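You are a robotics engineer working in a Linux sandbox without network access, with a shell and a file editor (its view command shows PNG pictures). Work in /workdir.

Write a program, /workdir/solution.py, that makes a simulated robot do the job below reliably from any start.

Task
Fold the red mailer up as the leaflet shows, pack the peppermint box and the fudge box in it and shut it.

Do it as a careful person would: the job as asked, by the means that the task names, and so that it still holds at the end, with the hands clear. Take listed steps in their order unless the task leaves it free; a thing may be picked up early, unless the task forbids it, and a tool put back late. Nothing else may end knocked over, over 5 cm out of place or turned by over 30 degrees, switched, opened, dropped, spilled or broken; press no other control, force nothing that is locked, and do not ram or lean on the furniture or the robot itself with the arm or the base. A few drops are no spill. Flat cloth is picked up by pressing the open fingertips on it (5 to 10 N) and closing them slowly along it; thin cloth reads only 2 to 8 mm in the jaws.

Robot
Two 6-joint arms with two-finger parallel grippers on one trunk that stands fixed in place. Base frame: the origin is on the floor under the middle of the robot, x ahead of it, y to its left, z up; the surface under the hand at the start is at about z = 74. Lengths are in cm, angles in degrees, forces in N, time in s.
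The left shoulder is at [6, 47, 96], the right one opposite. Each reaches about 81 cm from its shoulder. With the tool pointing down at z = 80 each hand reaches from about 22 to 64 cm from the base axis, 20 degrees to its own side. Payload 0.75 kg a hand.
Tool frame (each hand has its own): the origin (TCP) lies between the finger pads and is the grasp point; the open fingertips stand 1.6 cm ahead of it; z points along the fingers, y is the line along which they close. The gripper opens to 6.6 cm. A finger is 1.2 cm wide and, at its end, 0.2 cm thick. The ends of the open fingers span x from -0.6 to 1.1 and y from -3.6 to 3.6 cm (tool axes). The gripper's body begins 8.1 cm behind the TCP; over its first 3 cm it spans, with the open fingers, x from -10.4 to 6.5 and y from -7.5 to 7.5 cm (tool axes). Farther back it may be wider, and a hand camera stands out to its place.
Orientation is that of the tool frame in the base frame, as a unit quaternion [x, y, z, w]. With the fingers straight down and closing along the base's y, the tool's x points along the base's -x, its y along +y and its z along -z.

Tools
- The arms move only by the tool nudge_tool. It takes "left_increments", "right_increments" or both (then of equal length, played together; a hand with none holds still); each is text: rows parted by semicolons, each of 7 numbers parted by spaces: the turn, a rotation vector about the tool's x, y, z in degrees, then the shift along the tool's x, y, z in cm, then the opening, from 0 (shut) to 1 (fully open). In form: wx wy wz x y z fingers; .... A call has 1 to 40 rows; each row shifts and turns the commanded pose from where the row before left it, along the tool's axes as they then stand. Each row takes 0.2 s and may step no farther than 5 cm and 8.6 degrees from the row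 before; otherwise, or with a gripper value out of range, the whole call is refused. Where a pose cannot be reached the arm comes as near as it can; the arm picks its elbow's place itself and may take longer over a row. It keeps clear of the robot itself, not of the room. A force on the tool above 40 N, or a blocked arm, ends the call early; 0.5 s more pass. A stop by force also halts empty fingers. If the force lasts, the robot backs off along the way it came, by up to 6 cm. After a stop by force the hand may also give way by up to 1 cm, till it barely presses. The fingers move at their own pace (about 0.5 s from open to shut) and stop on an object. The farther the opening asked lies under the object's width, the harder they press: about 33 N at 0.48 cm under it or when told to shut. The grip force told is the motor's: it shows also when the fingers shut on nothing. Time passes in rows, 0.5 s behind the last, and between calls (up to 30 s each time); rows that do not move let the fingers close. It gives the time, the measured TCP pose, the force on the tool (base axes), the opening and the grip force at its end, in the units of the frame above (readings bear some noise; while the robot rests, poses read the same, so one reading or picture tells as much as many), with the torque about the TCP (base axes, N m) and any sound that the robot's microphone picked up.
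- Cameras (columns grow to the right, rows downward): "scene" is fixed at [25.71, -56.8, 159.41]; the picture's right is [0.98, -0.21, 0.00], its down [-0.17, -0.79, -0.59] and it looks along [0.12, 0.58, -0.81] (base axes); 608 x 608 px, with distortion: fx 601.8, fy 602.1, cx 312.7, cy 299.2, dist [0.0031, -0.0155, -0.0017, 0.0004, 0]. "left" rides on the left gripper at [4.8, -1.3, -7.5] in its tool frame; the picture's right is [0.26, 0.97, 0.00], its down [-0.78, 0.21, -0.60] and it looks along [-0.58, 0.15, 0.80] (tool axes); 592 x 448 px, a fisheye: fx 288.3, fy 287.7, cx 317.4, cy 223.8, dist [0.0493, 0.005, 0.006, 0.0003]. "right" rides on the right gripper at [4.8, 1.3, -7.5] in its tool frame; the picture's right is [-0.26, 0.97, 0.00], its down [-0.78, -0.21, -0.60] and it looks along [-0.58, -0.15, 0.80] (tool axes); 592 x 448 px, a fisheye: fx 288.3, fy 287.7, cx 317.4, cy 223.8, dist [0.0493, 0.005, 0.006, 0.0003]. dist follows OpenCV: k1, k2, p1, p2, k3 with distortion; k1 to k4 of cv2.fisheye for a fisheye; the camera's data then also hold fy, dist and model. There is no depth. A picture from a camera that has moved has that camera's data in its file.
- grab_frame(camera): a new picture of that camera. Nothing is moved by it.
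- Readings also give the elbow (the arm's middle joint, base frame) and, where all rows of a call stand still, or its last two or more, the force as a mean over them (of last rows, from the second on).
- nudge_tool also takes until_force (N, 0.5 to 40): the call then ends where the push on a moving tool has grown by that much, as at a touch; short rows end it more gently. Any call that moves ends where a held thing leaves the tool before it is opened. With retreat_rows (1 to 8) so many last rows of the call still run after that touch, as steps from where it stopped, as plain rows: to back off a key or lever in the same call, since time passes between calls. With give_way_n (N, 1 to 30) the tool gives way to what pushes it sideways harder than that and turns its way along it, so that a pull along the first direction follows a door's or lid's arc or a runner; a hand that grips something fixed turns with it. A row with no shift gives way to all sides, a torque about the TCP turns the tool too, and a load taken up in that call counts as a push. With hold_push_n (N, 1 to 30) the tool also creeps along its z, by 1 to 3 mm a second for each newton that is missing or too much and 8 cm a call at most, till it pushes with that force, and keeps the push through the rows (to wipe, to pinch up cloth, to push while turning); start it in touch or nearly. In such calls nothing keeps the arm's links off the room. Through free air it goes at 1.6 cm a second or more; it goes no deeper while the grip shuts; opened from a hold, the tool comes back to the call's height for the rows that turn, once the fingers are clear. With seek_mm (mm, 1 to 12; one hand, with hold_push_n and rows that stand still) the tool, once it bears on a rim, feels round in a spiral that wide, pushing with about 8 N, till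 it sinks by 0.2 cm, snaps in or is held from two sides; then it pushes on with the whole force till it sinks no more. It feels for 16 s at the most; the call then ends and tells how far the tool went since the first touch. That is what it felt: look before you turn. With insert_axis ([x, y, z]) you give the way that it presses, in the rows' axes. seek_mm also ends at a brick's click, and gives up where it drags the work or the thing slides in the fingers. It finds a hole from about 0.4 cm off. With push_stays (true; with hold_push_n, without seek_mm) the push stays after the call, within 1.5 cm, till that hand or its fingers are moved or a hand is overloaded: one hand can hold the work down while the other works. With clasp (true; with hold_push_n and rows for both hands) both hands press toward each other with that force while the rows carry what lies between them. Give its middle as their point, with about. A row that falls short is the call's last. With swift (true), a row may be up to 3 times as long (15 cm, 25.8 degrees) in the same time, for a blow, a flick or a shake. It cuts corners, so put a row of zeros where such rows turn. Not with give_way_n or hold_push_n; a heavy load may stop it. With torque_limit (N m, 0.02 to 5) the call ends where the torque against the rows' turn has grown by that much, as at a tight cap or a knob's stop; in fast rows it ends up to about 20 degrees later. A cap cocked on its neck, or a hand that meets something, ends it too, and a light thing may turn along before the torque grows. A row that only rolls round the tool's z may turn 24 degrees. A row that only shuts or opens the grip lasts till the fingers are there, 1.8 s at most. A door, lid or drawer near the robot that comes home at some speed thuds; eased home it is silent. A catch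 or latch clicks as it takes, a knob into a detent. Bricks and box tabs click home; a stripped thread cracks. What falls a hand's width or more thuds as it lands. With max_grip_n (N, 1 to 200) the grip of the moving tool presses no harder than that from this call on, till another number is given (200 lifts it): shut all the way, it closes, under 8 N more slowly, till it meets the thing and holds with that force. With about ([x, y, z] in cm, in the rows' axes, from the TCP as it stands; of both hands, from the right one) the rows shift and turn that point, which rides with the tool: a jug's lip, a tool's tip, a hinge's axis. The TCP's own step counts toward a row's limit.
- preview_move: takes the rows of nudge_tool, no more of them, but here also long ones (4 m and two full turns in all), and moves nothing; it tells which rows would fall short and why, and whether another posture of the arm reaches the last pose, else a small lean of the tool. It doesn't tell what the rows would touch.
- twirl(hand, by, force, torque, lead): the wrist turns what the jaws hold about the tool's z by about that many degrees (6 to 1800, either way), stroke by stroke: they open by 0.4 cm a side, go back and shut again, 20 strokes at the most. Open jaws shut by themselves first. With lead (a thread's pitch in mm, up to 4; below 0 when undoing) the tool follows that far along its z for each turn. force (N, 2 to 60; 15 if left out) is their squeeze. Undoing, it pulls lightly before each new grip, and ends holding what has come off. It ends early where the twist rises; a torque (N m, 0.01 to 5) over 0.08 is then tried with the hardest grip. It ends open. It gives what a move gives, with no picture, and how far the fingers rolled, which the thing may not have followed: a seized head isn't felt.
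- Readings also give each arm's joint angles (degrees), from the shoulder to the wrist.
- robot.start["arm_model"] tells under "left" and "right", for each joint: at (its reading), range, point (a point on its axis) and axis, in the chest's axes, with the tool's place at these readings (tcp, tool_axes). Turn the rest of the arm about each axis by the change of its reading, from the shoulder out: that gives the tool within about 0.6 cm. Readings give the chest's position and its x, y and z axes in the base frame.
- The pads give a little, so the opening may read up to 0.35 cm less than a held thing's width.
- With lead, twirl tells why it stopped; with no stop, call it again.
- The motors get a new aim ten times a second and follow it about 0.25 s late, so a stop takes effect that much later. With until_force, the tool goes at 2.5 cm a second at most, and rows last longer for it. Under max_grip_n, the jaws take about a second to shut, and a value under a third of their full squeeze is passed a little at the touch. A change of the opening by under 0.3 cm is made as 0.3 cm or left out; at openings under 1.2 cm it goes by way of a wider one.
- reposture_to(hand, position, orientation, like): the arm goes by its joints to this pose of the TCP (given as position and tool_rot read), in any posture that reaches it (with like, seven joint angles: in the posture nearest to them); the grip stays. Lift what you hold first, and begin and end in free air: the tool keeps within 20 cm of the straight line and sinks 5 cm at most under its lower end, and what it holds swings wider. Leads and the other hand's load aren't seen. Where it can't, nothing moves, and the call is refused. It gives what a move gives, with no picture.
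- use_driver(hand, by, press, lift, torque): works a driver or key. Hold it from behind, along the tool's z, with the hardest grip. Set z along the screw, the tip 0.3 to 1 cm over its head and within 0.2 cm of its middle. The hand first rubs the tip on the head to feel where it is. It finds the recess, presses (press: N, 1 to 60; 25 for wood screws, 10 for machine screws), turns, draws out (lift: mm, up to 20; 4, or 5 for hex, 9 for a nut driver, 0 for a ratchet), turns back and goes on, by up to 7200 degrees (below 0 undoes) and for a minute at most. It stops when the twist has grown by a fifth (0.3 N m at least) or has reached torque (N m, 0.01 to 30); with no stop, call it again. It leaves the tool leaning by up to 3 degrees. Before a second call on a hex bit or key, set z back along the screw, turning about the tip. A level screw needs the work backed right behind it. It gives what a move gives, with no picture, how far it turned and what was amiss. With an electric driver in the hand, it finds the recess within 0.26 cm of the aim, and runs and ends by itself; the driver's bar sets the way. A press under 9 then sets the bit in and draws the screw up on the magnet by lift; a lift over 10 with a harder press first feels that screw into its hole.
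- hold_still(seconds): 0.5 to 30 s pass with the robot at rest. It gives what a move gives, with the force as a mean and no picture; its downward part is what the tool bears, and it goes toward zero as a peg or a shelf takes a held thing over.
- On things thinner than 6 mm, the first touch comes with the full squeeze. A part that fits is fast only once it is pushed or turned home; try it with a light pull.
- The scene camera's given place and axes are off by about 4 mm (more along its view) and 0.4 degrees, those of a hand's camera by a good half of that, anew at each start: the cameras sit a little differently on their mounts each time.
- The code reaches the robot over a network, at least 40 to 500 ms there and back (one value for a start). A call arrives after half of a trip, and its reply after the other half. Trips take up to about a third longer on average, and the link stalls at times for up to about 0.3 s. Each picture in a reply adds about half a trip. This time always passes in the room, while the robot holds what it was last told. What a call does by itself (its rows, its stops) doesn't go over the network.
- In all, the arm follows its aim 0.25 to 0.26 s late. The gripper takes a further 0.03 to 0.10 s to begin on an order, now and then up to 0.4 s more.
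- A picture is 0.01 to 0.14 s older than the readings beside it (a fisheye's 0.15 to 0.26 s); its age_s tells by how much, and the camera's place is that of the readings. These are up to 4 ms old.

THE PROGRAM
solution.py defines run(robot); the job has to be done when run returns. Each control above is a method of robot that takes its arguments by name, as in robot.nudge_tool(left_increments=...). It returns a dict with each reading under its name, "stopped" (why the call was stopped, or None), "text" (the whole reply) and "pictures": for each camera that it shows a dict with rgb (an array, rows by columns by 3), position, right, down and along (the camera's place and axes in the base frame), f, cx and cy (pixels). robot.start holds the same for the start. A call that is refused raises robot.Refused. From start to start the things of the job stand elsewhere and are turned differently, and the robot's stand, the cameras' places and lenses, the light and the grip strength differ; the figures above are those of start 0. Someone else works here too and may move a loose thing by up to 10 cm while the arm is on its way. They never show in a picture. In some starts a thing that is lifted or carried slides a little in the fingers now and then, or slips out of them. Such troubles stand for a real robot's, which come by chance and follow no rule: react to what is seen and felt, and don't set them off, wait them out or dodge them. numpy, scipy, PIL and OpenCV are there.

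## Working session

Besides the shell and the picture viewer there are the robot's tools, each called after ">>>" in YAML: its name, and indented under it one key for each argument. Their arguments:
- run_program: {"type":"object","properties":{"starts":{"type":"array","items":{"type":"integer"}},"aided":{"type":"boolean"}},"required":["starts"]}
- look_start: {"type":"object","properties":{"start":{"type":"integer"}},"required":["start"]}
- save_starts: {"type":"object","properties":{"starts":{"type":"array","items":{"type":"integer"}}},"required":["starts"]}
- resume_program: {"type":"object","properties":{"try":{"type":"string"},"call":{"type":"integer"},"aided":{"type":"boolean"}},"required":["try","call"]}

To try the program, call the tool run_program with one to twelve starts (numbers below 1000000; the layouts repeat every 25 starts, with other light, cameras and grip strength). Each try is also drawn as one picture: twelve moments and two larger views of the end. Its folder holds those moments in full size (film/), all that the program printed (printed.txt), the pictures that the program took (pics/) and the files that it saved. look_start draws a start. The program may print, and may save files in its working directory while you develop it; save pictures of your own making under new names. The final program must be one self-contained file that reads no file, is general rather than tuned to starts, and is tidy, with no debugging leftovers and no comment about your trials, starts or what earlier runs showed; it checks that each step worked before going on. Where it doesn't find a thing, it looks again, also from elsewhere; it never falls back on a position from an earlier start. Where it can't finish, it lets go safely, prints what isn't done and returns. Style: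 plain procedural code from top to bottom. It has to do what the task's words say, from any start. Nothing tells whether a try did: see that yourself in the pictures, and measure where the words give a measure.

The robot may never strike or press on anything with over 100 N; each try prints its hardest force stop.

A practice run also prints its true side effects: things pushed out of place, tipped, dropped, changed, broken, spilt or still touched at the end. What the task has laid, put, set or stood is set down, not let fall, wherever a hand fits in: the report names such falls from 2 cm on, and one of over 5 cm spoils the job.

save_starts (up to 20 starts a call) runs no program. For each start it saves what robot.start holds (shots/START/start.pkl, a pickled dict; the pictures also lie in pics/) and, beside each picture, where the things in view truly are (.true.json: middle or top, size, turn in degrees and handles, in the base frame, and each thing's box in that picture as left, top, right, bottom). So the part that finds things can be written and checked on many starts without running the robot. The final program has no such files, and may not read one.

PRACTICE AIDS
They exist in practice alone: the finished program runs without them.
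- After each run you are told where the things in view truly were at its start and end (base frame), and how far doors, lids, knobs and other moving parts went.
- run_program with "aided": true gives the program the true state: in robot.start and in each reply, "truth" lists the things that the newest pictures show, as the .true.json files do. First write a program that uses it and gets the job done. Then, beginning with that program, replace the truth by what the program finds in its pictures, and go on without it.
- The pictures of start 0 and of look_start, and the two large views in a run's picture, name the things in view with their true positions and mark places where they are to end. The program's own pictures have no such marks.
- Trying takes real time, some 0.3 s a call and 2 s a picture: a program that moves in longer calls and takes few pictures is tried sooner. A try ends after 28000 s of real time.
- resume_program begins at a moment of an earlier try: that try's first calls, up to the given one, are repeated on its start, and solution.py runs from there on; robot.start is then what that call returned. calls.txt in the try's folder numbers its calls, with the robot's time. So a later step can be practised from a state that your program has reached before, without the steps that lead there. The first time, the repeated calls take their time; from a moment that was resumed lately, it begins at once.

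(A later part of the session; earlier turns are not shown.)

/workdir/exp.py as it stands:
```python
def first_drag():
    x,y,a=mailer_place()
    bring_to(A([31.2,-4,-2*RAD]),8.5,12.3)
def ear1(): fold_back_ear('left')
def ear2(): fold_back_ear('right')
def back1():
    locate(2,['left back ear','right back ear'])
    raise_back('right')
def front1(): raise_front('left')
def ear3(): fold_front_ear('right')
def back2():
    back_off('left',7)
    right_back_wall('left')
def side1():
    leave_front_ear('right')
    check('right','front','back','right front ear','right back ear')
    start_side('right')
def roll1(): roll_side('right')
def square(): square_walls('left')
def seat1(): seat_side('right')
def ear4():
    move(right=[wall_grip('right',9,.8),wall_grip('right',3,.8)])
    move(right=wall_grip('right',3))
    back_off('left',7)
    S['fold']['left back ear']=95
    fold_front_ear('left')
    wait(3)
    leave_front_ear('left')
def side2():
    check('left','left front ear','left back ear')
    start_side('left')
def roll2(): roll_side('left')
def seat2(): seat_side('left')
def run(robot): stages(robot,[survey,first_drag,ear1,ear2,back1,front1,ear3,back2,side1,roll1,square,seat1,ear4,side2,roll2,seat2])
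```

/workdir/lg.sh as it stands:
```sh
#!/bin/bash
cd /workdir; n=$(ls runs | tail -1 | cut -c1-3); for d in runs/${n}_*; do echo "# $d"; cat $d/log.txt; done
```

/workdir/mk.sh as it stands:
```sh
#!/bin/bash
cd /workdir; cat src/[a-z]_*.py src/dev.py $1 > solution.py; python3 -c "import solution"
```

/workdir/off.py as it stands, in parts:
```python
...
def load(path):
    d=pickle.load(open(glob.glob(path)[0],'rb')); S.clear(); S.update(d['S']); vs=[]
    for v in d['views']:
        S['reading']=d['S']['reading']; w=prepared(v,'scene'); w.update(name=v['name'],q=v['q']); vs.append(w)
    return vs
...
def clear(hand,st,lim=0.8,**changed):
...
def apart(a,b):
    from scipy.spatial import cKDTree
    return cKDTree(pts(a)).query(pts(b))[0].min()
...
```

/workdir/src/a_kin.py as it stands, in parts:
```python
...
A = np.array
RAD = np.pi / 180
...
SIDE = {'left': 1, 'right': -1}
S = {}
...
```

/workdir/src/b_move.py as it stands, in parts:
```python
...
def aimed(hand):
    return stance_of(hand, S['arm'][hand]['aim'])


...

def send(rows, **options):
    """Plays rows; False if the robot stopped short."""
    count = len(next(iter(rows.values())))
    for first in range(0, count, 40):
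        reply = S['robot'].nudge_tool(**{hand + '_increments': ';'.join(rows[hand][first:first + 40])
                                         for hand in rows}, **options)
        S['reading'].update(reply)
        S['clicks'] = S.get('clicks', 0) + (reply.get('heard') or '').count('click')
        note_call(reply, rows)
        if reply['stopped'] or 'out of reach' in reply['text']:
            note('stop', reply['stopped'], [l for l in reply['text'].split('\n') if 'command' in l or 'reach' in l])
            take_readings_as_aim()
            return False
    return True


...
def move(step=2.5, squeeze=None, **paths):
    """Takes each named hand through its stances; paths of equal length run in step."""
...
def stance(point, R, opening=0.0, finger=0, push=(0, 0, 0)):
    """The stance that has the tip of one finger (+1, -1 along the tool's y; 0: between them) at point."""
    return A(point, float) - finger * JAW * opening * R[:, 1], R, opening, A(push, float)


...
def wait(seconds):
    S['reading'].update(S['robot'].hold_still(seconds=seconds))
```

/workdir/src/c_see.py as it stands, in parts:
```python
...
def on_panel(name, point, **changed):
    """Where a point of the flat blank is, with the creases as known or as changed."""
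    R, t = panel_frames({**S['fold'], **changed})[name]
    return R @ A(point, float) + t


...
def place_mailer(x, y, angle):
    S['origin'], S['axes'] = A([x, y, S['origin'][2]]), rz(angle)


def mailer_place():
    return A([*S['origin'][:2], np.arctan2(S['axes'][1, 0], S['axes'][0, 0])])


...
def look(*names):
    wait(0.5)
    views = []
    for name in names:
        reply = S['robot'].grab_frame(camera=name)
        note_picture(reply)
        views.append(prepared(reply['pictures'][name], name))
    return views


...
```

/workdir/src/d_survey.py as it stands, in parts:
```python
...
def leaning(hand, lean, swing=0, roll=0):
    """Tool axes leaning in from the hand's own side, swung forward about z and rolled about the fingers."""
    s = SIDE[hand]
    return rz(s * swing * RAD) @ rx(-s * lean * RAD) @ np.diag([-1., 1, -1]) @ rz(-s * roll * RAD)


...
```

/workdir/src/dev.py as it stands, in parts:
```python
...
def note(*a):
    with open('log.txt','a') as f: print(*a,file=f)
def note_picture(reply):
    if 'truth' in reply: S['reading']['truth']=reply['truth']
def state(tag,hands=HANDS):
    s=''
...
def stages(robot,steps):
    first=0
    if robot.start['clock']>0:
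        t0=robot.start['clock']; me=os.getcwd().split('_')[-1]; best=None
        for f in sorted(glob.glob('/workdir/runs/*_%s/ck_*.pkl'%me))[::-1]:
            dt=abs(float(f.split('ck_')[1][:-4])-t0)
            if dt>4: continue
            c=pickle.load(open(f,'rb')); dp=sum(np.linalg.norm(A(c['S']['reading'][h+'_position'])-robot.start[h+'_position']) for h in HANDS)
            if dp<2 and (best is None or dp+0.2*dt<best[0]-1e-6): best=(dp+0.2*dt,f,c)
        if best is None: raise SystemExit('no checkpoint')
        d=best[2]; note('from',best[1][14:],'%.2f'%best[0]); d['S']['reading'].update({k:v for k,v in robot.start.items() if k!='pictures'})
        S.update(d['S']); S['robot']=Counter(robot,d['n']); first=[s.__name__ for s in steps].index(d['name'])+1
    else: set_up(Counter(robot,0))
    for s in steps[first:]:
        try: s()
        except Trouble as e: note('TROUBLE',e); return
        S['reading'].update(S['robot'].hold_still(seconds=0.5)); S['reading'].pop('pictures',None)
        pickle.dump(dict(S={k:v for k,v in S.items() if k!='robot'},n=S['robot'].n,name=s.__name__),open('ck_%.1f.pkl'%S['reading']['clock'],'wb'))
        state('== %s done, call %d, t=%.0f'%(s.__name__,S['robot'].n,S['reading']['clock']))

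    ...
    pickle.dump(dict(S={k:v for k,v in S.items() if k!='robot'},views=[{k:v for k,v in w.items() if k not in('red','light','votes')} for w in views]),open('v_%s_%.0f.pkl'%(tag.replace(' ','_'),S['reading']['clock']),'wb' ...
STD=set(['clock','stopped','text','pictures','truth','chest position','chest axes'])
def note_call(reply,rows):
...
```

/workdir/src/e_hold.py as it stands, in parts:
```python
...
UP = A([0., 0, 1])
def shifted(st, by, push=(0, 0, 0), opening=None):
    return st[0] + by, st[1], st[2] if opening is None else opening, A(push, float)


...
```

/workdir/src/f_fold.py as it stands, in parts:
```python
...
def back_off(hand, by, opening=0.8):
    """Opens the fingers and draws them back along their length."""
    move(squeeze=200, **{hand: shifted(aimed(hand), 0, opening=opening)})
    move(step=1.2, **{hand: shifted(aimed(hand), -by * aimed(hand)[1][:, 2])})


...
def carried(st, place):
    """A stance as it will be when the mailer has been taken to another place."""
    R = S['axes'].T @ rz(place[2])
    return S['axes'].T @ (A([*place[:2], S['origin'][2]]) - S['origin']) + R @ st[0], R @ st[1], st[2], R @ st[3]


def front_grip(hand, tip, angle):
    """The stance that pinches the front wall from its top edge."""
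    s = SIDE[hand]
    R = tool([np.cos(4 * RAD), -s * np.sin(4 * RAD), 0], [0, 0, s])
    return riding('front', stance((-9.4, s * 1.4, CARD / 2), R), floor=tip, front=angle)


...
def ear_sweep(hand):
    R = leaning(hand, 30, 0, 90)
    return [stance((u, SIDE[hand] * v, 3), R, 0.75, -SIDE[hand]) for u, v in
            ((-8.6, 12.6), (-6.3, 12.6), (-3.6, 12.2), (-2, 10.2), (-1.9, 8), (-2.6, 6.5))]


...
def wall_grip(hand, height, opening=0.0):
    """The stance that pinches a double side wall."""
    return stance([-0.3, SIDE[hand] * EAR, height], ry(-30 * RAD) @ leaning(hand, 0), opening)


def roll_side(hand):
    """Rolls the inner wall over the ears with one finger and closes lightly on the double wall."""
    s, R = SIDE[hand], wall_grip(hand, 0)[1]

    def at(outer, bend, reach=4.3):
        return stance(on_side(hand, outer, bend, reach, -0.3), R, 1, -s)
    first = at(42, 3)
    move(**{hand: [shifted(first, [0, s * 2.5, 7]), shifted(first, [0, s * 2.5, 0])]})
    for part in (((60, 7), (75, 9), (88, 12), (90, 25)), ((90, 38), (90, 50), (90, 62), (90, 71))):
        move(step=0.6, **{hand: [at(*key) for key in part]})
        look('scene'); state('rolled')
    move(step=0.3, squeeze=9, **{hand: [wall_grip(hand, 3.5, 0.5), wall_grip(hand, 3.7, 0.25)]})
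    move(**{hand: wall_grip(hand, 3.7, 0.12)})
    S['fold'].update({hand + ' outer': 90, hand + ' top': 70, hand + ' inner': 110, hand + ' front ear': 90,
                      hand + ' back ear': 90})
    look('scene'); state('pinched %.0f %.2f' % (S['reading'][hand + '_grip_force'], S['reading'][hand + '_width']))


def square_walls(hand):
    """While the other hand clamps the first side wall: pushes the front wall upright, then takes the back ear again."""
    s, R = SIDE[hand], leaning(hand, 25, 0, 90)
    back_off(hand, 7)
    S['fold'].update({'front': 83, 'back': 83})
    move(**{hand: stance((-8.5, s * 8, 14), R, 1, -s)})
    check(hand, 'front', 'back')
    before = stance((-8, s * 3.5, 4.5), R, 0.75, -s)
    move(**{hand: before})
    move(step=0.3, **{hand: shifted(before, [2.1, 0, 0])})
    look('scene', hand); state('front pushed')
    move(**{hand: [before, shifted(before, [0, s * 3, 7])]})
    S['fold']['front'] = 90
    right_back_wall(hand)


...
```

```bash
cd /workdir; python3 - <<'E'
import re
p='src/b_move.py'; s=open(p).read()
s=s.replace('''def send(rows, **options):''','''def heed(reply):
    """Keeps a reply's readings and counts the clicks heard."""
    S['reading'].update(reply)
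    S['clicks'] = S.get('clicks', 0) + (reply.get('heard') or '').count('click')
    note_heard(reply)
    return reply


def send(rows, **options):''')
s=s.replace('''        reply = S['robot'].nudge_tool(**{hand + '_increments': ';'.join(rows[hand][first:first + 40])
                                         for hand in rows}, **options)
        S['reading'].update(reply)
        S['clicks'] = S.get('clicks', 0) + (reply.get('heard') or '').count('click')
''','''        reply = heed(S['robot'].nudge_tool(**{hand + '_increments': ';'.join(rows[hand][first:first + 40])
                                              for hand in rows}, **options))
''')
s=s.replace("S['reading'].update(S['robot'].hold_still(seconds=seconds))","heed(S['robot'].hold_still(seconds=seconds))")
open(p,'w').write(s)
p='src/c_see.py'; s=open(p).read()
s=s.replace('''        reply = S['robot'].grab_frame(camera=name)
        note_picture(reply)
''','''        reply = heed(S['robot'].grab_frame(camera=name))
''')
open(p,'w').write(s)
p='src/dev.py'; s=open(p).read()
s=s.replace('''def note_picture(reply):
    if 'truth' in reply: S['reading']['truth']=reply['truth']
''','''def note_heard(reply):
    if reply.get('heard'): note('HEARD',S['robot'].n,reply['heard'])
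''')
s=s.replace("S['reading'].update(S['robot'].hold_still(seconds=0.5)); S['reading'].pop('pictures',None)","wait(0.5); S['reading'].pop('pictures',None)")
s=s.replace("STD=set(['clock',","STD=set(['heard','clock',")
open(p,'w').write(s)
E
cat > t.py <<'E'
from off import *
load('runs/051_start7/v_check_601.pkl')
print(mailer_place()/[1,1,RAD],S['fold'])
for place in ((36,-2,-10),(38,-2,-10),(38,-3,-5),(36,-4,-12),(39,0,0)):
    place_mailer(place[0],place[1],place[2]*RAD); print(place)
    S['fold'].update({'front':90,'back':90})
    print(' hold',clear('right',wall_grip('right',3)))
    for st in ear_sweep('left')[::2]: print(' sweep',clear('left',st), '%.1f'%apart(st,wall_grip('right',3)))
    print(' sweep0',clear('left',shifted(ear_sweep('left')[0],[3,4,10],opening=1)))
    print(' under',clear('left',stance([-2,25,0.6],leaning('left',45),.6,1)))
    print(' grip',clear('left',wall_grip('left',3.7,1)), apart(wall_grip('left',3.7,1),wall_grip('right',3)))
E
./mk.sh exp.py; python3 t.py
```

```text
[35.78  2.1  14.05] {'floor': 0, 'front': np.float64(91.92905114253935), 'back': np.float64(91.3497112555235), 'lid': 0, 'flap': 0, 'left front ear': 0, 'left back ear': 95, 'left wing': 0, 'left outer': 0, 'left top': 0, 'left inner': 0, 'right front ear': 90, 'right back ear': 90, 'right wing': 0, 'right outer': 90, 'right top': 85, 'right inner': 95}
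(36, -2, -10)
 hold F 0.5(f+1 d5.8); rfe -0.1(f+1 d4.8); rbe 0.1(f+1 d0.0); ro -0.1(f-1 d5.2); rt -0.1(f+1 d5.5); ri -0.1(f+1 d5.2); q[65, 33, 105, -45, 43, 109]
 sweep q[46, 24, 124, 63, 27, 70] 13.5
 sweep q[42, 28, 114, 53, 32, 77] 13.1
 sweep q[46, 33, 105, 48, 33, 87] 8.9
 sweep0 q[38, 9, 120, 40, 43, 89]
 under table 0.5(f+1 d0.0); q[17, 34, 117, 69, 49, -50]
 grip q[61, 34, 101, -45, 34, 87] 3.9925826777411704
(38, -2, -10)
 hold F 0.5(f+1 d5.8); rfe -0.1(f+1 d4.8); rbe 0.1(f+1 d0.0); ro -0.1(f-1 d5.2); rt -0.1(f+1 d5.5); ri -0.1(f+1 d5.2); q[63, 34, 103, -45, 43, 106]
 sweep q[44, 25, 121, 59, 29, 72] 13.5
 sweep q[40, 30, 111, 51, 34, 78] 13.1
 sweep q[44, 35, 101, 46, 35, 88] 8.9
 sweep0 q[36, 11, 117, 39, 45, 89]
 under table 0.5(f+1 d0.0); q[16, 36, 112, 66, 50, -47]
 grip q[59, 35, 98, -43, 33, 83] 3.9925826777411704
(38, -3, -5)
 hold F 0.5(f+1 d5.8); rfe -0.1(f+1 d4.8); rbe 0.1(f+1 d0.0); ro -0.1(f-1 d5.2); rt -0.1(f+1 d5.5); ri -0.1(f+1 d5.2); q[60, 32, 107, -48, 38, 103]
 sweep q[48, 25, 122, 62, 24, 77] 13.5
 sweep q[44, 29, 112, 53, 29, 83] 13.1
 sweep q[47, 34, 102, 46, 31, 94] 8.9
 sweep0 q[40, 10, 119, 40, 40, 96]
 under table 0.5(f+1 d0.0); q[18, 33, 120, 75, 45, -51]
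 grip q[61, 37, 95, -42, 38, 88] 3.9925826777411704
(36, -4, -12)
 hold F 0.5(f+1 d5.8); rfe -0.1(f+1 d4.8); rbe 0.1(f+1 d0.0); ro -0.1(f-1 d5.2); rt -0.1(f+1 d5.5); ri -0.1(f+1 d5.2); q[64, 31, 109, -46, 42, 112]
 sweep q[47, 26, 120, 59, 29, 74] 13.5
 sweep q[43, 31, 109, 50, 34, 80] 13.1
 sweep q[47, 35, 100, 45, 35, 89] 8.9
 sweep0 q[39, 12, 116, 39, 45, 90]
 under table 0.5(f+1 d0.0); q[19, 36, 112, 67, 50, -47]
 grip q[62, 36, 96, -42, 35, 82] 3.9925826777411704
(39, 0, 0)
 hold F 0.5(f+1 d5.8); rfe -0.1(f+1 d4.8); rbe 0.1(f+1 d0.0); ro -0.1(f-1 d5.2); rt -0.1(f+1 d5.5); ri -0.1(f+1 d5.2); q[60, 35, 100, -45, 38, 94]
 sweep q[47, 22, 127, 70, 21, 73] 13.5
 sweep q[42, 27, 118, 59, 26, 80] 13.1
 sweep q[45, 31, 108, 50, 28, 92] 8.9
 sweep0 q[38, 6, 125, 41, 37, 98]
 under table 0.5(f+1 d0.0); q[15, 30, 127, 81, 44, -57]
 grip q[60, 35, 100, -44, 38, 93] 3.9925826777411704
```

```bash
cd /workdir; python3 - <<'E'
p='src/f_fold.py'; s=open(p).read()
s=s.replace('''def front_grip(hand, tip, angle):''','''def carry_to(hand, place):
    """Takes the mailer, held by a wall, to another place just above the table."""
    grip = aimed(hand)
    path = [carried(shifted(grip, 0.4 * UP), key) for key in np.linspace(mailer_place(), place, 6)]
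    move(step=0.7, **{hand: path + [shifted(path[-1], -0.4 * UP)]})
    place_mailer(*place)


def front_grip(hand, tip, angle):''')
open(p,'w').write(s)
p='exp.py'; s=open(p).read()
s=s.replace('''    back_off('left',7)
    S['fold']['left back ear']=95
''','''    look('scene'); state('held')
    back_off('left',7)
    move(left=shifted(aimed('left'),[0,6,6]))
    carry_to('right',A([38,-2,-9*RAD]))
    S['fold']['left back ear']=95
''')
open(p,'w').write(s)
E
./mk.sh exp.py
```

```text
(no output)
```

>>> resume_program:
  try: "051_start7"
  call: 260
  aided: true

```text
start 7: the program ran to its end; ended at 742 s after 119 calls; force stops 0; side effects: post box right side is still touched; post box right inner is still touched; picture: runs/052_start7/film.png
truly, at the start (base frame, cm): red mailer middle [35.3, -4.2, 74.1], turned -81.0 degrees; peppermint box middle [45.3, 26.8, 74.8], turned -57.0 degrees; red mailer inside top [35.7, -4.2, 74.3], turned -81.0 degrees; fudge box middle [53.4, -30.3, 74.9], turned 10.0 degrees; red mailer right wall top middle [38.0, -20.5, 74.1], turned to 0.0 degrees (shut 90.0, open 0.0); red mailer right inner wall middle [38.6, -23.9, 74.1], turned to 0.0 degrees (shut 90.0, open 0.0); red mailer right outer wall middle [37.4, -17.1, 74.1], turned to -0.0 degrees (shut 90.0, open 0.0); red mailer right front ear middle [28.7, -17.5, 74.1], turned to -0.0 degrees (shut 90.0, open 0.0); red mailer right back ear middle [45.8, -14.7, 74.1], turned to 0.0 degrees (shut 90.0, open 0.0); red mailer left front ear middle [24.8, 6.2, 74.1], turned to -0.0 degrees (shut 90.0, open 0.0); red mailer left wall top middle [32.6, 12.0, 74.1], turned to 0.0 degrees (shut 90.0, open 0.0); red mailer left outer wall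 middle [33.2, 8.6, 74.1], turned to -0.0 degrees (shut 90.0, open 0.0); red mailer left inner wall middle [32.0, 15.4, 74.1], turned to 0.0 degrees (shut 90.0, open 0.0); red mailer front wall middle [26.6, -5.7, 74.1], turned to 0.0 degrees (shut 90.0, open 0.0); red mailer left back ear middle [41.9, 9.0, 74.1], turned to 0.0 degrees (shut 90.0, open 0.0); red mailer back wall middle [44.0, -2.8, 74.1], turned to -0.0 degrees (shut 90.0, open 0.0)
truly, at the end (base frame, cm): red mailer middle [38.1, -1.9, 74.1], turned -100.0 degrees; peppermint box middle [45.3, 26.8, 74.8], turned -57.0 degrees; red mailer inside top [38.5, -2.0, 74.3], turned -100.0 degrees; fudge box middle [53.4, -30.3, 74.9], turned 10.0 degrees; red mailer right inner wall middle [36.6, -11.0, 77.4], turned to 96.3 degrees (shut 90.0, open 0.0); red mailer right outer wall middle [36.4, -11.6, 77.3], turned to 89.9 degrees (shut 90.0, open 0.0); red mailer right wall top middle [36.5, -11.3, 80.5], turned to 84.1 degrees (shut 90.0, open 0.0); red mailer right front ear middle [33.4, -10.8, 77.1], turned to 89.5 degrees (shut 90.0, open 0.0); red mailer right back ear middle [39.6, -11.9, 77.2], turned to 89.5 degrees (shut 90.0, open 0.0); red mailer left inner wall middle [40.0, 8.8, 81.5], turned to 35.8 degrees (shut 90.0, open 0.0); red mailer left lid wing middle [45.8, 7.9, 86.0], turned to 0.3 degrees (shut 90.0, open 0.0); red mailer left wall top middle [40.5, 11.4, 79.4], turned to 58.0 degrees (shut 90.0, open 0.0); red mailer left front ear middle [36.7, 7.8, 77.1], turned to 93.4 degrees (shut 90.0, open 0.0); red mailer left back ear middle [42.9, 6.7, 77.2], turned to 93.8 degrees (shut 90.0, open 0.0); red mailer left outer wall middle [40.2, 9.7, 76.6], turned to 51.9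 degrees (shut 90.0, open 0.0); red mailer right lid wing middle [42.0, -13.8, 86.0], turned to 0.1 degrees (shut 90.0, open 0.0)
truly, parts that move: red mailer right wall top turns from 90 (shut) to 0 (open) degrees: 0 at the start, 0 to 84.8 on the way, 84.1 at the end; red mailer right inner wall turns from 90 (shut) to 0 (open) degrees: 0 at the start, 0 to 112.4 on the way, 96.3 at the end; red mailer right outer wall turns from 90 (shut) to 0 (open) degrees: -0 at the start, -0 to 90.8 on the way, 89.9 at the end; red mailer right front ear turns from 90 (shut) to 0 (open) degrees: -0 at the start, -0 to 103.5 on the way, 89.5 at the end; red mailer right back ear turns from 90 (shut) to 0 (open) degrees: 0 at the start, 0 to 103.2 on the way, 89.5 at the end; red mailer left front ear turns from 90 (shut) to 0 (open) degrees: -0 at the start, -1.1 to 172 on the way, 93.4 at the end; red mailer left wall top turns from 90 (shut) to 0 (open) degrees: 0 at the start, 0 to 98.1 on the way, 58 at the end; red mailer left outer wall turns from 90 (shut) to 0 (open) degrees: -0 at the start, -0 to 90.7 on the way, 51.9 at the end
```

```bash
cd /workdir; ./lg.sh | cut -c1-200
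```

```text
# runs/052_start7
from 051_start7/ck_553.8.pkl 0.03
stroked 0 M(-0.4,-0.2,0.2,y0,t0) B=91 lbe=89 lfe=-1 lt=1 rbe=90 rfe=90 ri=103 ro=90 rt=77 |l 2.6,9.8,2.9 e-0.2,0.3,-0.3 f3 w0.18 |r 0.4,-9.6,3.3 e0.1,0.0,0.4 f25 
released M(-0.3,-0.1,0.1,y0,t0) B=91 lbe=89 lfe=-1 lt=1 rbe=90 rfe=90 ri=102 ro=90 rt=77 |l 2.7,9.8,2.9 e-0.2,0.3,-0.2 f6 w0.18 |r 0.3,-9.6,8.3 e-0.0,-0.2,-0.4 f8 
HEARD 272 click, click
on top M(-0.3,-0.1,0.1,y1,t0) B=91 lbe=89 lfe=-1 lt=1 rbe=90 rfe=90 ri=100 ro=90 rt=80 |l 2.7,9.9,2.9 e-0.2,0.4,-0.3 f6 w0.18 |r 0.6,-9.5,7.3 e0.3,-0.0,0.6 f12 w0.31 
pressed 2 M(-0.3,-0.1,0.1,y1,t0) B=91 lbe=88 lfe=-1 lt=1 rbe=90 rfe=90 ri=99 ro=90 rt=80 |l 2.7,9.9,2.9 e-0.2,0.4,-0.3 f5 w0.18 |r 0.6,-9.6,7.2 e0.0,-0.1,-0.0 f14 w0.36 
pressed 2 M(-0.3,-0.1,0.1,y1,t0) B=91 lbe=88 lfe=-1 lt=1 rbe=90 rfe=90 ri=99 ro=90 rt=80 |l 2.7,9.9,2.9 e-0.2,0.4,-0.3 f5 w0.18 |r 0.7,-9.6,7.2 e0.0,-0.0,-0.0 f18 w0.39 
pressed 2 M(-0.3,-0.1,0.1,y1,t0) B=91 lbe=88 lfe=-1 lt=1 rbe=90 rfe=90 ri=96 ro=90 rt=84 |l 2.7,9.8,2.9 e-0.2,0.4,-0.3 f5 w0.18 |r 0.6,-9.6,7.2 e-0.0,-0.0,-0.0 f24 w0.42 
off M(-0.3,-0.1,0.1,y1,t0) B=91 lbe=89 lfe=-1 lt=1 rbe=90 rfe=90 ri=95 ro=90 rt=84 |l 2.7,9.8,2.9 e-0.2,0.4,-0.3 f5 w0.18 |r 0.5,-9.5,10.4 e-0.1,0.1,0.1 f8 w0.34 
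== seat1 done, call 288, t=589 M(-0.3,-0.1,0.1,y1,t0) B=91 lbe=88 lfe=-1 lt=1 rbe=90 rfe=90 ri=95 ro=90 rt=84 |l 2.7,9.8,2.9 e-0.2,0.4,-0.2 f5 w0.18 |r 0.6,-9.5,10.4 e-0.1,0.2,0.2 f8 w0.34 
held M(-0.3,-0.1,0.1,y1,t0) B=91 lbe=88 lfe=-1 lt=1 rbe=90 rfe=90 ri=96 ro=90 rt=85 |l 2.7,9.9,2.9 e-0.2,0.4,-0.3 f4 w0.18 |r -0.2,-9.6,2.9 e0.1,-0.1,-0.1 f9 w0.83 
fit 0.57 place [38.24 -2.14 -6.82] F=92 B=91 lbe=95 rfe=90 rbe=90 ro=90 rt=85 ri=95
   M(-0.4,-0.0,0.2,y-1,t0) B=90 F=88 L=-1 lfe=-1 lt=1 rbe=90 rfe=90 ri=96 ro=90 rt=85 
swept M(0.1,-0.2,0.1,y-4,t0) B=90 F=91 lbe=89 lfe=147 lt=1 rbe=90 rfe=90 ri=96 ro=90 rt=84 |l -4.8,6.4,3.1 e0.3,-0.1,0.1 f6 |r -0.6,-9.6,2.9 e0.3,-0.2,-0.1 f6 w0.83 
pinched M(-0.2,-0.1,0.2,y-2,t0) B=90 F=91 lbe=89 lfe=172 lt=1 rbe=90 rfe=90 ri=96 ro=90 rt=84 |l -5.4,6.7,2.9 e0.0,0.2,-0.1 f10 w0.70 |r -0.7,-9.5,2.9 e0.2,-0.2,-0.1 f5 w0.83 
let go M(-0.2,0.0,0.1,y-2,t0) B=90 F=91 L=-1 lbe=89 lfe=101 rbe=90 rfe=90 ri=96 ro=90 rt=84 |l -4.7,15.1,12.9 e-0.2,-0.1,-0.1 f12 |r -0.7,-9.5,2.9 e0.2,-0.1,-0.1 f5 w0.83 
== ear4 done, call 314, t=633 M(-0.2,0.0,0.1,y-2,t0) B=90 F=91 L=-1 lbe=89 lfe=101 rbe=90 rfe=90 ri=96 ro=90 rt=84 |l -4.7,15.1,12.9 e-0.2,-0.1,-0.1 f12 |r -0.7,-9.5,2.9 e0.2,-0.1,-0.1 f5 w0.83 
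fit 0.81 place [38.03 -1.98 -8.46] F=92 B=91 lfe=100 lbe=95 rfe=90 rbe=90 ro=90 rt=85 ri=95
   M(-0.0,-0.1,0.1,y-1,t0) B=90 F=91 L=-1 lbe=89 lfe=101 rbe=90 rfe=90 ri=96 ro=90 rt=84 
under M(0.0,-0.2,1.3,y-1,t4) B=90 F=91 lfe=101 lt=1 rbe=90 rfe=90 ri=96 ro=90 rt=84 |l -2.0,20.5,2.1 e0.0,-0.1,0.1 f12 |r -0.2,-9.9,3.3 e0.2,-0.1,0.1 f13 w0.83 
set down M(-0.1,-0.0,0.3,y-1,t1) B=90 F=91 lfe=101 li=5 lo=10 lt=5 rbe=90 rfe=90 ri=96 ro=90 rt=84 |l -1.9,19.7,3.7 e0.1,-0.1,-0.0 f10 |r -0.4,-9.6,3.0 e0.0,-0.1,-0.0 f13 w0.83 
pushed M(-0.1,0.1,0.4,y-1,t1) F=91 lfe=101 li=7 lo=32 lt=8 rbe=90 rfe=90 ri=96 ro=90 rt=85 |l -1.9,17.2,8.7 e0.1,0.1,-0.1 f10 |r -0.4,-9.5,3.0 e0.0,-0.0,-0.0 f10 w0.83 
pushed M(-0.1,0.1,0.4,y-1,t1) F=91 lfe=101 li=5 lo=79 lt=6 rbe=90 rfe=90 ri=96 ro=90 rt=85 |l -2.2,9.8,12.2 e0.1,0.1,-0.1 f9 |r -0.3,-9.5,3.0 e0.1,0.0,-0.0 f7 w0.83 
pushed M(-0.0,0.1,0.3,y-1,t1) F=91 lfe=101 li=13 lo=91 lt=17 rbe=90 rfe=90 ri=96 ro=90 rt=84 |l -2.0,6.2,11.7 e0.2,0.3,0.0 f17 |r -0.3,-9.5,3.0 e0.1,0.0,-0.0 f7 w0.83 
let go M(-0.0,0.1,0.2,y-1,t0) B=90 F=91 L=-1 li=1 lt=6 rbe=90 rfe=90 ri=96 ro=90 rt=84 |l -2.0,21.0,15.9 e-0.0,-0.0,0.0 f9 |r -0.3,-9.5,3.0 e0.1,0.0,-0.0 f3 w0.83 
== side2 done, call 341, t=680 M(-0.0,0.1,0.2,y-1,t0) B=90 F=91 L=-1 li=1 lt=6 rbe=90 rfe=90 ri=96 ro=90 rt=84 |l -2.0,21.0,16.0 e0.0,-0.0,0.1 f9 |r -0.3,-9.5,2.9 e0.1,0.0,-0.1 f5 w0.83 
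rolled M(-0.0,0.1,0.1,y-1,t0) lbe=100 lfe=101 li=12 lo=91 lt=41 rbe=90 rfe=90 ri=96 ro=90 rt=84 |l -0.0,9.7,10.2 e0.3,0.1,0.3 f15 |r -0.3,-9.5,2.9 e0.1,0.1,-0.1 f4 w0.83 
rolled M(-0.0,0.1,0.1,y-1,t0) lbe=95 lfe=96 li=34 lo=90 lt=98 rbe=90 rfe=90 ri=96 ro=90 rt=84 |l -0.1,9.4,4.0 e0.2,-0.3,0.6 f9 |r -0.3,-9.4,2.9 e0.1,0.1,-0.1 f3 w0.83 
pinched 6 1.85 M(0.1,-0.0,0.2,y-2,t0) lbe=91 lfe=92 li=63 lo=89 lt=98 rbe=90 rfe=90 ri=96 ro=90 rt=84 |l 0.1,9.4,4.3 e0.4,-0.1,0.6 f10 w1.85 |r -0.3,-9.4,2.9 e0.1,0.1,-0.1 f4 w0.83 
== roll2 done, call 353, t=708 M(0.1,-0.0,0.2,y-2,t0) lbe=91 lfe=92 li=63 lo=89 lt=98 rbe=90 rfe=90 ri=96 ro=90 rt=84 |l 0.1,9.4,4.3 e0.4,-0.1,0.6 f9 w1.85 |r -0.3,-9.4,2.9 e0.1,0.1,-0.1 f4 w0.83 
stroked 0 M(0.1,-0.0,0.1,y-2,t0) lbe=91 lfe=92 li=63 lo=89 lt=98 rbe=90 rfe=90 ri=96 ro=90 rt=84 |l 0.2,9.4,3.8 e0.1,-0.1,0.8 f24 w1.95 |r -0.3,-9.4,2.9 e0.1,0.1,-0.1 f4 w0.83 
released M(0.1,-0.0,0.1,y-2,t0) lbe=90 lfe=90 li=37 lo=64 lt=62 rbe=90 rfe=90 ri=96 ro=90 rt=84 |l 0.4,9.3,8.6 e0.1,0.0,-0.1 f8 |r -0.3,-9.4,2.9 e0.1,0.1,-0.1 f3 w0.83 
on top M(0.1,-0.0,0.1,y-2,t0) lbe=91 lfe=91 li=44 lo=49 lt=74 rbe=90 rfe=90 ri=96 ro=90 rt=84 |l 0.5,9.1,7.3 e0.2,-0.1,0.6 f11 w0.31 |r -0.3,-9.4,2.9 e0.1,0.1,-0.1 f3 w0.83 
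pressed 0 M(0.1,-0.0,0.1,y-2,t0) lbe=93 lfe=93 li=46 lo=49 lt=72 rbe=90 rfe=90 ri=96 ro=90 rt=84 |l 0.5,9.1,7.3 e-0.0,0.0,-0.0 f12 w0.34 |r -0.3,-9.4,2.9 e0.1,0.1,-0.1 f2 w0.83 
pressed 0 M(0.1,-0.0,0.1,y-2,t0) lbe=93 lfe=93 li=48 lo=49 lt=71 rbe=90 rfe=90 ri=96 ro=90 rt=84 |l 0.5,9.2,7.3 e-0.0,0.0,-0.0 f15 w0.34 |r -0.3,-9.4,2.9 e0.1,0.1,-0.1 f2 w0.83 
pressed 0 M(0.1,-0.0,0.1,y-2,t0) lbe=93 lfe=93 li=52 lo=50 lt=67 rbe=90 rfe=90 ri=96 ro=90 rt=84 |l 0.5,9.2,7.2 e0.0,0.0,-0.0 f22 w0.36 |r -0.3,-9.4,2.9 e0.1,0.1,-0.1 f2 w0.83 
off M(0.1,0.1,0.1,y-2,t0) lbe=94 lfe=93 li=36 lo=52 lt=58 rbe=90 rfe=90 ri=96 ro=90 rt=84 |l 0.5,9.2,10.2 e0.0,0.0,0.0 f9 w0.31 |r -0.3,-9.4,2.9 e0.1,0.1,-0.1 f3 w0.83 
== seat2 done, call 379, t=742 M(0.1,0.1,0.1,y-2,t0) lbe=94 lfe=93 li=36 lo=52 lt=58 rbe=90 rfe=90 ri=96 ro=90 rt=84 |l 0.6,9.2,10.3 e0.1,-0.0,0.1 f9 w0.31 |r -0.3,-9.4,2.9 e0.1,0.1,-0.1 f4 w0.83 
```

```bash
cd /workdir
python3 - <<'E'
p='src/f_fold.py'; s=open(p).read()
old=s[s.index("def roll_side(hand):"):s.index("def square_walls(hand):")]
new='''def roll_side(hand):
    """Rolls the inner wall over the ears with one finger and closes on the double wall."""
    s, R = SIDE[hand], wall_grip(hand, 0)[1]

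    def at(outer, top, inner):
        point = on_panel(hand + ' inner', (-0.3, s * 21.2, 0),
                         **{hand + ' outer': outer, hand + ' top': top, hand + ' inner': inner})
        return stance(point, R, 1, -s)
    first = at(42, 3, 3)
    move(**{hand: [shifted(first, [0, s * 2.5, 7]), shifted(first, [0, s * 2.5, 0])]})
    for part in (((60, 7, 7), (75, 9, 9), (88, 12, 12), (90, 25, 25)), ((90, 34, 42), (90, 42, 58), (90, 48, 76), (90, 52, 90))):
        move(step=0.6, **{hand: [at(*key) for key in part]})
        look('scene'); state('rolled')
    move(step=0.3, squeeze=20, **{hand: [wall_grip(hand, 3.2, 0.5), wall_grip(hand, 3.5, 0.25)]})
    look('scene'); state('half')
    move(**{hand: wall_grip(hand, 3.7, 0)})
    look('scene'); state('pinched %.0f %.2f' % (S['reading'][hand + '_grip_force'], S['reading'][hand + '_width']))
    move(squeeze=9, **{hand: wall_grip(hand, 3.7, 0)})
    S['fold'].update({hand + ' outer': 90, hand + ' top': 70, hand + ' inner': 110, hand + ' front ear': 90,
                      hand + ' back ear': 90})
    look('scene'); state('eased %.0f %.2f' % (S['reading'][hand + '_grip_force'], S['reading'][hand + '_width']))


'''
s=s.replace(old,new)
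open(p,'w').write(s)
E
./mk.sh exp.py
```

```text
(no output)
```

>>> resume_program:
  try: "052_start7"
  call: 341
  aided: true

```text
start 7: the program ran to its end; ended at 745 s after 45 calls; force stops 0; side effects: post box right side is still touched; post box right inner is still touched; picture: runs/053_start7/film.png
truly, at the start (base frame, cm): red mailer middle [35.3, -4.2, 74.1], turned -81.0 degrees; peppermint box middle [45.3, 26.8, 74.8], turned -57.0 degrees; red mailer inside top [35.7, -4.2, 74.3], turned -81.0 degrees; fudge box middle [53.4, -30.3, 74.9], turned 10.0 degrees; red mailer right wall top middle [38.0, -20.5, 74.1], turned to 0.0 degrees (shut 90.0, open 0.0); red mailer right inner wall middle [38.6, -23.9, 74.1], turned to 0.0 degrees (shut 90.0, open 0.0); red mailer right outer wall middle [37.4, -17.1, 74.1], turned to -0.0 degrees (shut 90.0, open 0.0); red mailer right front ear middle [28.7, -17.5, 74.1], turned to -0.0 degrees (shut 90.0, open 0.0); red mailer right back ear middle [45.8, -14.7, 74.1], turned to 0.0 degrees (shut 90.0, open 0.0); red mailer left front ear middle [24.8, 6.2, 74.1], turned to -0.0 degrees (shut 90.0, open 0.0); red mailer left wall top middle [32.6, 12.0, 74.1], turned to 0.0 degrees (shut 90.0, open 0.0); red mailer left outer wall middle [33.2, 8.6, 74.1], turned to -0.0 degrees (shut 90.0, open 0.0); red mailer left inner wall middle [32.0, 15.4, 74.1], turned to 0.0 degrees (shut 90.0, open 0.0); red mailer front wall middle [26.6, -5.7, 74.1], turned to 0.0 degrees (shut 90.0, open 0.0); red mailer left back ear middle [41.9, 9.0, 74.1], turned to 0.0 degrees (shut 90.0, open 0.0); red mailer back wall middle [44.0, -2.8, 74.1], turned to -0.0 degrees (shut 90.0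, open 0.0)
truly, at the end (base frame, cm): red mailer middle [38.1, -2.0, 74.1], turned -100.0 degrees; peppermint box middle [45.3, 26.8, 74.8], turned -57.0 degrees; red mailer inside top [38.5, -2.0, 74.3], turned -100.0 degrees; fudge box middle [53.4, -30.3, 74.9], turned 10.0 degrees; red mailer right inner wall middle [36.6, -11.0, 77.4], turned to 96.4 degrees (shut 90.0, open 0.0); red mailer right outer wall middle [36.4, -11.6, 77.3], turned to 89.9 degrees (shut 90.0, open 0.0); red mailer right wall top middle [36.5, -11.3, 80.5], turned to 84.0 degrees (shut 90.0, open 0.0); red mailer right front ear middle [33.4, -10.8, 77.1], turned to 89.5 degrees (shut 90.0, open 0.0); red mailer right back ear middle [39.6, -11.9, 77.2], turned to 89.5 degrees (shut 90.0, open 0.0); red mailer left inner wall middle [40.0, 8.7, 81.4], turned to 41.1 degrees (shut 90.0, open 0.0); red mailer left lid wing middle [45.8, 7.9, 86.0], turned to 0.3 degrees (shut 90.0, open 0.0); red mailer left wall top middle [40.5, 11.4, 79.5], turned to 55.9 degrees (shut 90.0, open 0.0); red mailer left front ear middle [36.6, 7.5, 77.1], turned to 101.3 degrees (shut 90.0, open 0.0); red mailer left back ear middle [42.9, 6.4, 77.2], turned to 100.7 degrees (shut 90.0, open 0.0); red mailer left outer wall middle [40.2, 9.6, 76.6], turned to 52.0 degrees (shut 90.0, open 0.0); red mailer right lid wing middle [42.0, -13.8, 86.0], turned to 0.1 degrees (shut 90.0, open 0.0)
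truly, parts that move: red mailer right wall top turns from 90 (shut) to 0 (open) degrees: 0 at the start, 0 to 84.8 on the way, 84 at the end; red mailer right inner wall turns from 90 (shut) to 0 (open) degrees: 0 at the start, 0 to 112.4 on the way, 96.4 at the end; red mailer right outer wall turns from 90 (shut) to 0 (open) degrees: -0 at the start, -0 to 90.4 on the way, 89.9 at the end; red mailer right front ear turns from 90 (shut) to 0 (open) degrees: -0 at the start, -0 to 90.5 on the way, 89.5 at the end; red mailer right back ear turns from 90 (shut) to 0 (open) degrees: 0 at the start, 0 to 90.5 on the way, 89.5 at the end; red mailer left front ear turns from 90 (shut) to 0 (open) degrees: -0 at the start, -1.1 to 172 on the way, 101.3 at the end; red mailer left wall top turns from 90 (shut) to 0 (open) degrees: 0 at the start, 0 to 98 on the way, 55.9 at the end; red mailer left outer wall turns from 90 (shut) to 0 (open) degrees: -0 at the start, -0 to 90.7 on the way, 52 at the end
```

```bash
cd /workdir; ./lg.sh | cut -c1-200
```

```text
# runs/053_start7
from 052_start7/ck_680.3.pkl 0.04
rolled M(-0.0,0.1,0.1,y-1,t0) lbe=100 lfe=101 li=12 lo=91 lt=41 rbe=90 rfe=90 ri=96 ro=90 rt=84 |l 0.0,9.7,10.2 e0.3,0.2,0.2 f14 |r -0.3,-9.5,2.9 e0.1,0.1,-0.1 f3 w0.83 
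rolled M(-0.0,0.1,0.1,y-1,t0) lbe=95 lfe=96 li=33 lo=89 lt=98 rbe=90 rfe=90 ri=96 ro=90 rt=84 |l -0.1,9.4,4.1 e0.2,-0.4,0.6 f9 |r -0.3,-9.4,2.9 e0.1,0.1,-0.1 f3 w0.83 
half M(-0.0,0.1,0.2,y-2,t0) lbe=90 lfe=90 li=66 lo=89 lt=96 rbe=90 rfe=90 ri=96 ro=90 rt=84 |l -0.1,9.4,3.9 e0.2,-0.1,0.4 f2 w1.87 |r -0.3,-9.4,2.9 e0.1,0.1,-0.1 f4 w0.83 
pinched 18 1.82 M(0.1,-0.0,0.2,y-2,t0) lbe=90 lfe=90 li=69 lo=89 lt=94 rbe=90 rfe=90 ri=96 ro=90 rt=84 |l 0.0,9.4,4.0 e0.3,-0.1,0.3 f3 w1.82 |r -0.3,-9.5,2.9 e0.1,0.0,-0.1 f4 w0.83 
eased 10 1.85 M(0.1,-0.0,0.2,y-2,t1) lbe=90 lfe=90 li=70 lo=89 lt=93 rbe=90 rfe=90 ri=96 ro=90 rt=84 |l -0.0,9.4,4.1 e0.3,-0.1,0.4 f3 w1.85 |r -0.3,-9.5,2.9 e0.1,0.0,-0.1 f4 w0.83 
== roll2 done, call 358, t=711 M(0.1,-0.0,0.3,y-2,t1) lbe=90 lfe=90 li=70 lo=89 lt=92 rbe=90 rfe=90 ri=96 ro=90 rt=84 |l 0.0,9.4,4.1 e0.3,-0.1,0.4 f4 w1.82 |r -0.3,-9.5,2.9 e0.1,0.0,-0.1 f4 w0.83 
stroked 0 M(0.1,-0.0,0.1,y-2,t0) lbe=90 lfe=90 li=72 lo=89 lt=92 rbe=90 rfe=90 ri=96 ro=90 rt=84 |l 0.2,9.4,3.5 e0.2,-0.0,0.7 f25 w1.95 |r -0.2,-9.5,2.9 e0.2,0.0,-0.1 f4 w0.83 
released M(0.1,0.1,0.1,y-2,t0) lbe=90 lfe=89 li=42 lo=62 lt=59 rbe=90 rfe=90 ri=96 ro=90 rt=84 |l 0.5,9.2,8.7 e0.2,-0.0,-0.1 f10 |r -0.3,-9.5,2.9 e0.1,0.0,-0.1 f3 w0.83 
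on top M(0.1,-0.0,0.1,y-2,t0) lbe=92 lfe=91 li=50 lo=49 lt=69 rbe=90 rfe=90 ri=96 ro=90 rt=84 |l 0.4,9.2,7.3 e0.1,-0.0,0.6 f12 w0.23 |r -0.3,-9.5,2.9 e0.2,0.0,-0.1 f3 w0.83 
pressed 0 M(0.2,0.0,0.1,y-2,t0) lbe=95 lfe=95 li=53 lo=50 lt=66 rbe=90 rfe=90 ri=96 ro=90 rt=84 |l 0.4,9.2,7.2 e0.0,-0.0,-0.0 f17 w0.26 |r -0.2,-9.5,2.9 e0.2,0.1,-0.1 f1 w0.83 
pressed 0 M(0.1,-0.0,0.1,y-2,t0) lbe=96 lfe=95 li=55 lo=50 lt=64 rbe=90 rfe=90 ri=96 ro=90 rt=84 |l 0.4,9.2,7.2 e0.0,-0.0,-0.0 f19 w0.29 |r -0.2,-9.5,2.9 e0.2,0.1,-0.1 f2 w0.83 
pressed 0 M(0.1,-0.0,0.1,y-2,t0) lbe=100 lfe=99 li=60 lo=50 lt=60 rbe=90 rfe=90 ri=96 ro=90 rt=84 |l 0.5,9.2,7.2 e0.0,-0.0,-0.0 f25 w0.26 |r -0.2,-9.5,2.9 e0.2,0.1,-0.1 f3 w0.83 
off M(0.1,-0.0,0.1,y-2,t0) lbe=101 lfe=101 li=41 lo=52 lt=56 rbe=90 rfe=90 ri=96 ro=90 rt=84 |l 0.4,9.1,10.2 e-0.0,-0.0,-0.0 f9 w0.26 |r -0.3,-9.5,2.9 e0.1,0.1,-0.1 f3 w0.83 
== seat2 done, call 386, t=745 M(0.1,-0.0,0.1,y-2,t0) lbe=101 lfe=101 li=41 lo=52 lt=56 rbe=90 rfe=90 ri=96 ro=90 rt=84 |l 0.5,9.1,10.3 e0.0,-0.1,0.1 f8 w0.26 |r -0.3,-9.5,2.9 e0.1,0.1,-0.1 f2 w0.83 
```

```bash
cd /workdir; python3 - <<'E'
p='src/f_fold.py'; s=open(p).read()
old=s[s.index("    move(step=0.3, squeeze=20, **{hand: [wall_grip(hand, 3.2, 0.5)"):s.index("def square_walls(hand):")]
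new='''

def close_side(hand):
    """The inner finger alone draws the inner wall's foot across the floor; then the outer finger closes in."""
    s, R = SIDE[hand], wall_grip(hand, 0)[1]
    for v, z, opening in ((7.6, 3.0, 0.9), (8.5, 3.2, 0.8), (9.3, 3.6, 0.7), (9.1, 3.6, 0.3)):
        move(step=0.25, **{hand: stance((-0.3, s * v, z), R, opening, -s)})
        look('scene'); state('drawn')
    move(step=0.3, squeeze=9, **{hand: wall_grip(hand, 3.6, 0)})
    wait(1)
    S['fold'].update({hand + ' outer': 90, hand + ' top': 70, hand + ' inner': 110, hand + ' front ear': 90,
                      hand + ' back ear': 90})
    look('scene'); state('pinched %.0f %.2f' % (S['reading'][hand + '_grip_force'], S['reading'][hand + '_width']))


'''
s=s.replace(old,new)
s=s.replace("((90, 34, 42), (90, 42, 58), (90, 48, 76), (90, 52, 90))","((89, 38, 38), (88, 50, 50), (87, 60, 64), (87, 65, 75))")
open(p,'w').write(s)
p='exp.py'; s=open(p).read()
s=s.replace("def roll1(): roll_side('right')","def roll1(): roll_side('right'); close_side('right')")
s=s.replace("def seat2()","def close2(): close_side('left')\ndef seat2()").replace("roll2,seat2","roll2,close2,seat2")
open(p,'w').write(s)
E
./mk.sh exp.py
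```

```text
(no output)
```

>>> resume_program:
  try: "052_start7"
  call: 341
  aided: true

```text
start 7: the program ran to its end; ended at 757 s after 53 calls; force stops 0; side effects: post box right side is still touched; post box right inner is still touched; picture: runs/054_start7/film.png
truly, at the start (base frame, cm): red mailer middle [35.3, -4.2, 74.1], turned -81.0 degrees; peppermint box middle [45.3, 26.8, 74.8], turned -57.0 degrees; red mailer inside top [35.7, -4.2, 74.3], turned -81.0 degrees; fudge box middle [53.4, -30.3, 74.9], turned 10.0 degrees; red mailer right wall top middle [38.0, -20.5, 74.1], turned to 0.0 degrees (shut 90.0, open 0.0); red mailer right inner wall middle [38.6, -23.9, 74.1], turned to 0.0 degrees (shut 90.0, open 0.0); red mailer right outer wall middle [37.4, -17.1, 74.1], turned to -0.0 degrees (shut 90.0, open 0.0); red mailer right front ear middle [28.7, -17.5, 74.1], turned to -0.0 degrees (shut 90.0, open 0.0); red mailer right back ear middle [45.8, -14.7, 74.1], turned to 0.0 degrees (shut 90.0, open 0.0); red mailer left front ear middle [24.8, 6.2, 74.1], turned to -0.0 degrees (shut 90.0, open 0.0); red mailer left wall top middle [32.6, 12.0, 74.1], turned to 0.0 degrees (shut 90.0, open 0.0); red mailer left outer wall middle [33.2, 8.6, 74.1], turned to -0.0 degrees (shut 90.0, open 0.0); red mailer left inner wall middle [32.0, 15.4, 74.1], turned to 0.0 degrees (shut 90.0, open 0.0); red mailer front wall middle [26.6, -5.7, 74.1], turned to 0.0 degrees (shut 90.0, open 0.0); red mailer left back ear middle [41.9, 9.0, 74.1], turned to 0.0 degrees (shut 90.0, open 0.0); red mailer back wall middle [44.0, -2.8, 74.1], turned to -0.0 degrees (shut 90.0, open 0.0)
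truly, at the end (base frame, cm): red mailer middle [38.1, -1.9, 74.1], turned -100.0 degrees; peppermint box middle [45.3, 26.8, 74.8], turned -57.0 degrees; red mailer inside top [38.5, -2.0, 74.3], turned -100.0 degrees; fudge box middle [53.4, -30.3, 74.9], turned 10.0 degrees; red mailer right inner wall middle [36.6, -10.9, 77.4], turned to 96.4 degrees (shut 90.0, open 0.0); red mailer right outer wall middle [36.4, -11.6, 77.3], turned to 89.8 degrees (shut 90.0, open 0.0); red mailer right wall top middle [36.5, -11.2, 80.5], turned to 84.1 degrees (shut 90.0, open 0.0); red mailer right front ear middle [33.4, -10.7, 77.1], turned to 89.5 degrees (shut 90.0, open 0.0); red mailer right back ear middle [39.6, -11.8, 77.2], turned to 89.5 degrees (shut 90.0, open 0.0); red mailer left inner wall middle [40.0, 8.9, 81.4], turned to 37.4 degrees (shut 90.0, open 0.0); red mailer left lid wing middle [45.8, 8.0, 86.0], turned to 0.3 degrees (shut 90.0, open 0.0); red mailer left wall top middle [40.5, 11.6, 79.4], turned to 58.2 degrees (shut 90.0, open 0.0); red mailer left front ear middle [36.7, 7.8, 77.1], turned to 95.1 degrees (shut 90.0, open 0.0); red mailer left back ear middle [42.9, 6.7, 77.2], turned to 95.2 degrees (shut 90.0, open 0.0); red mailer left outer wall middle [40.2, 9.8, 76.6], turned to 51.3 degrees (shut 90.0, open 0.0); red mailer right lid wing middle [42.0, -13.8, 86.0], turned to 0.1 degrees (shut 90.0, open 0.0)
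truly, parts that move: red mailer right wall top turns from 90 (shut) to 0 (open) degrees: 0 at the start, 0 to 84.6 on the way, 84.1 at the end; red mailer right inner wall turns from 90 (shut) to 0 (open) degrees: 0 at the start, 0 to 96.4 on the way, 96.4 at the end; red mailer right outer wall turns from 90 (shut) to 0 (open) degrees: -0 at the start, -0 to 90.1 on the way, 89.8 at the end; red mailer right front ear turns from 90 (shut) to 0 (open) degrees: -0 at the start, -0 to 89.6 on the way, 89.5 at the end; red mailer right back ear turns from 90 (shut) to 0 (open) degrees: 0 at the start, 0 to 89.6 on the way, 89.5 at the end; red mailer left front ear turns from 90 (shut) to 0 (open) degrees: -0 at the start, -0 to 101.2 on the way, 95.1 at the end; red mailer left wall top turns from 90 (shut) to 0 (open) degrees: 0 at the start, 0 to 98.8 on the way, 58.2 at the end; red mailer left outer wall turns from 90 (shut) to 0 (open) degrees: -0 at the start, -0 to 90.7 on the way, 51.3 at the end
```

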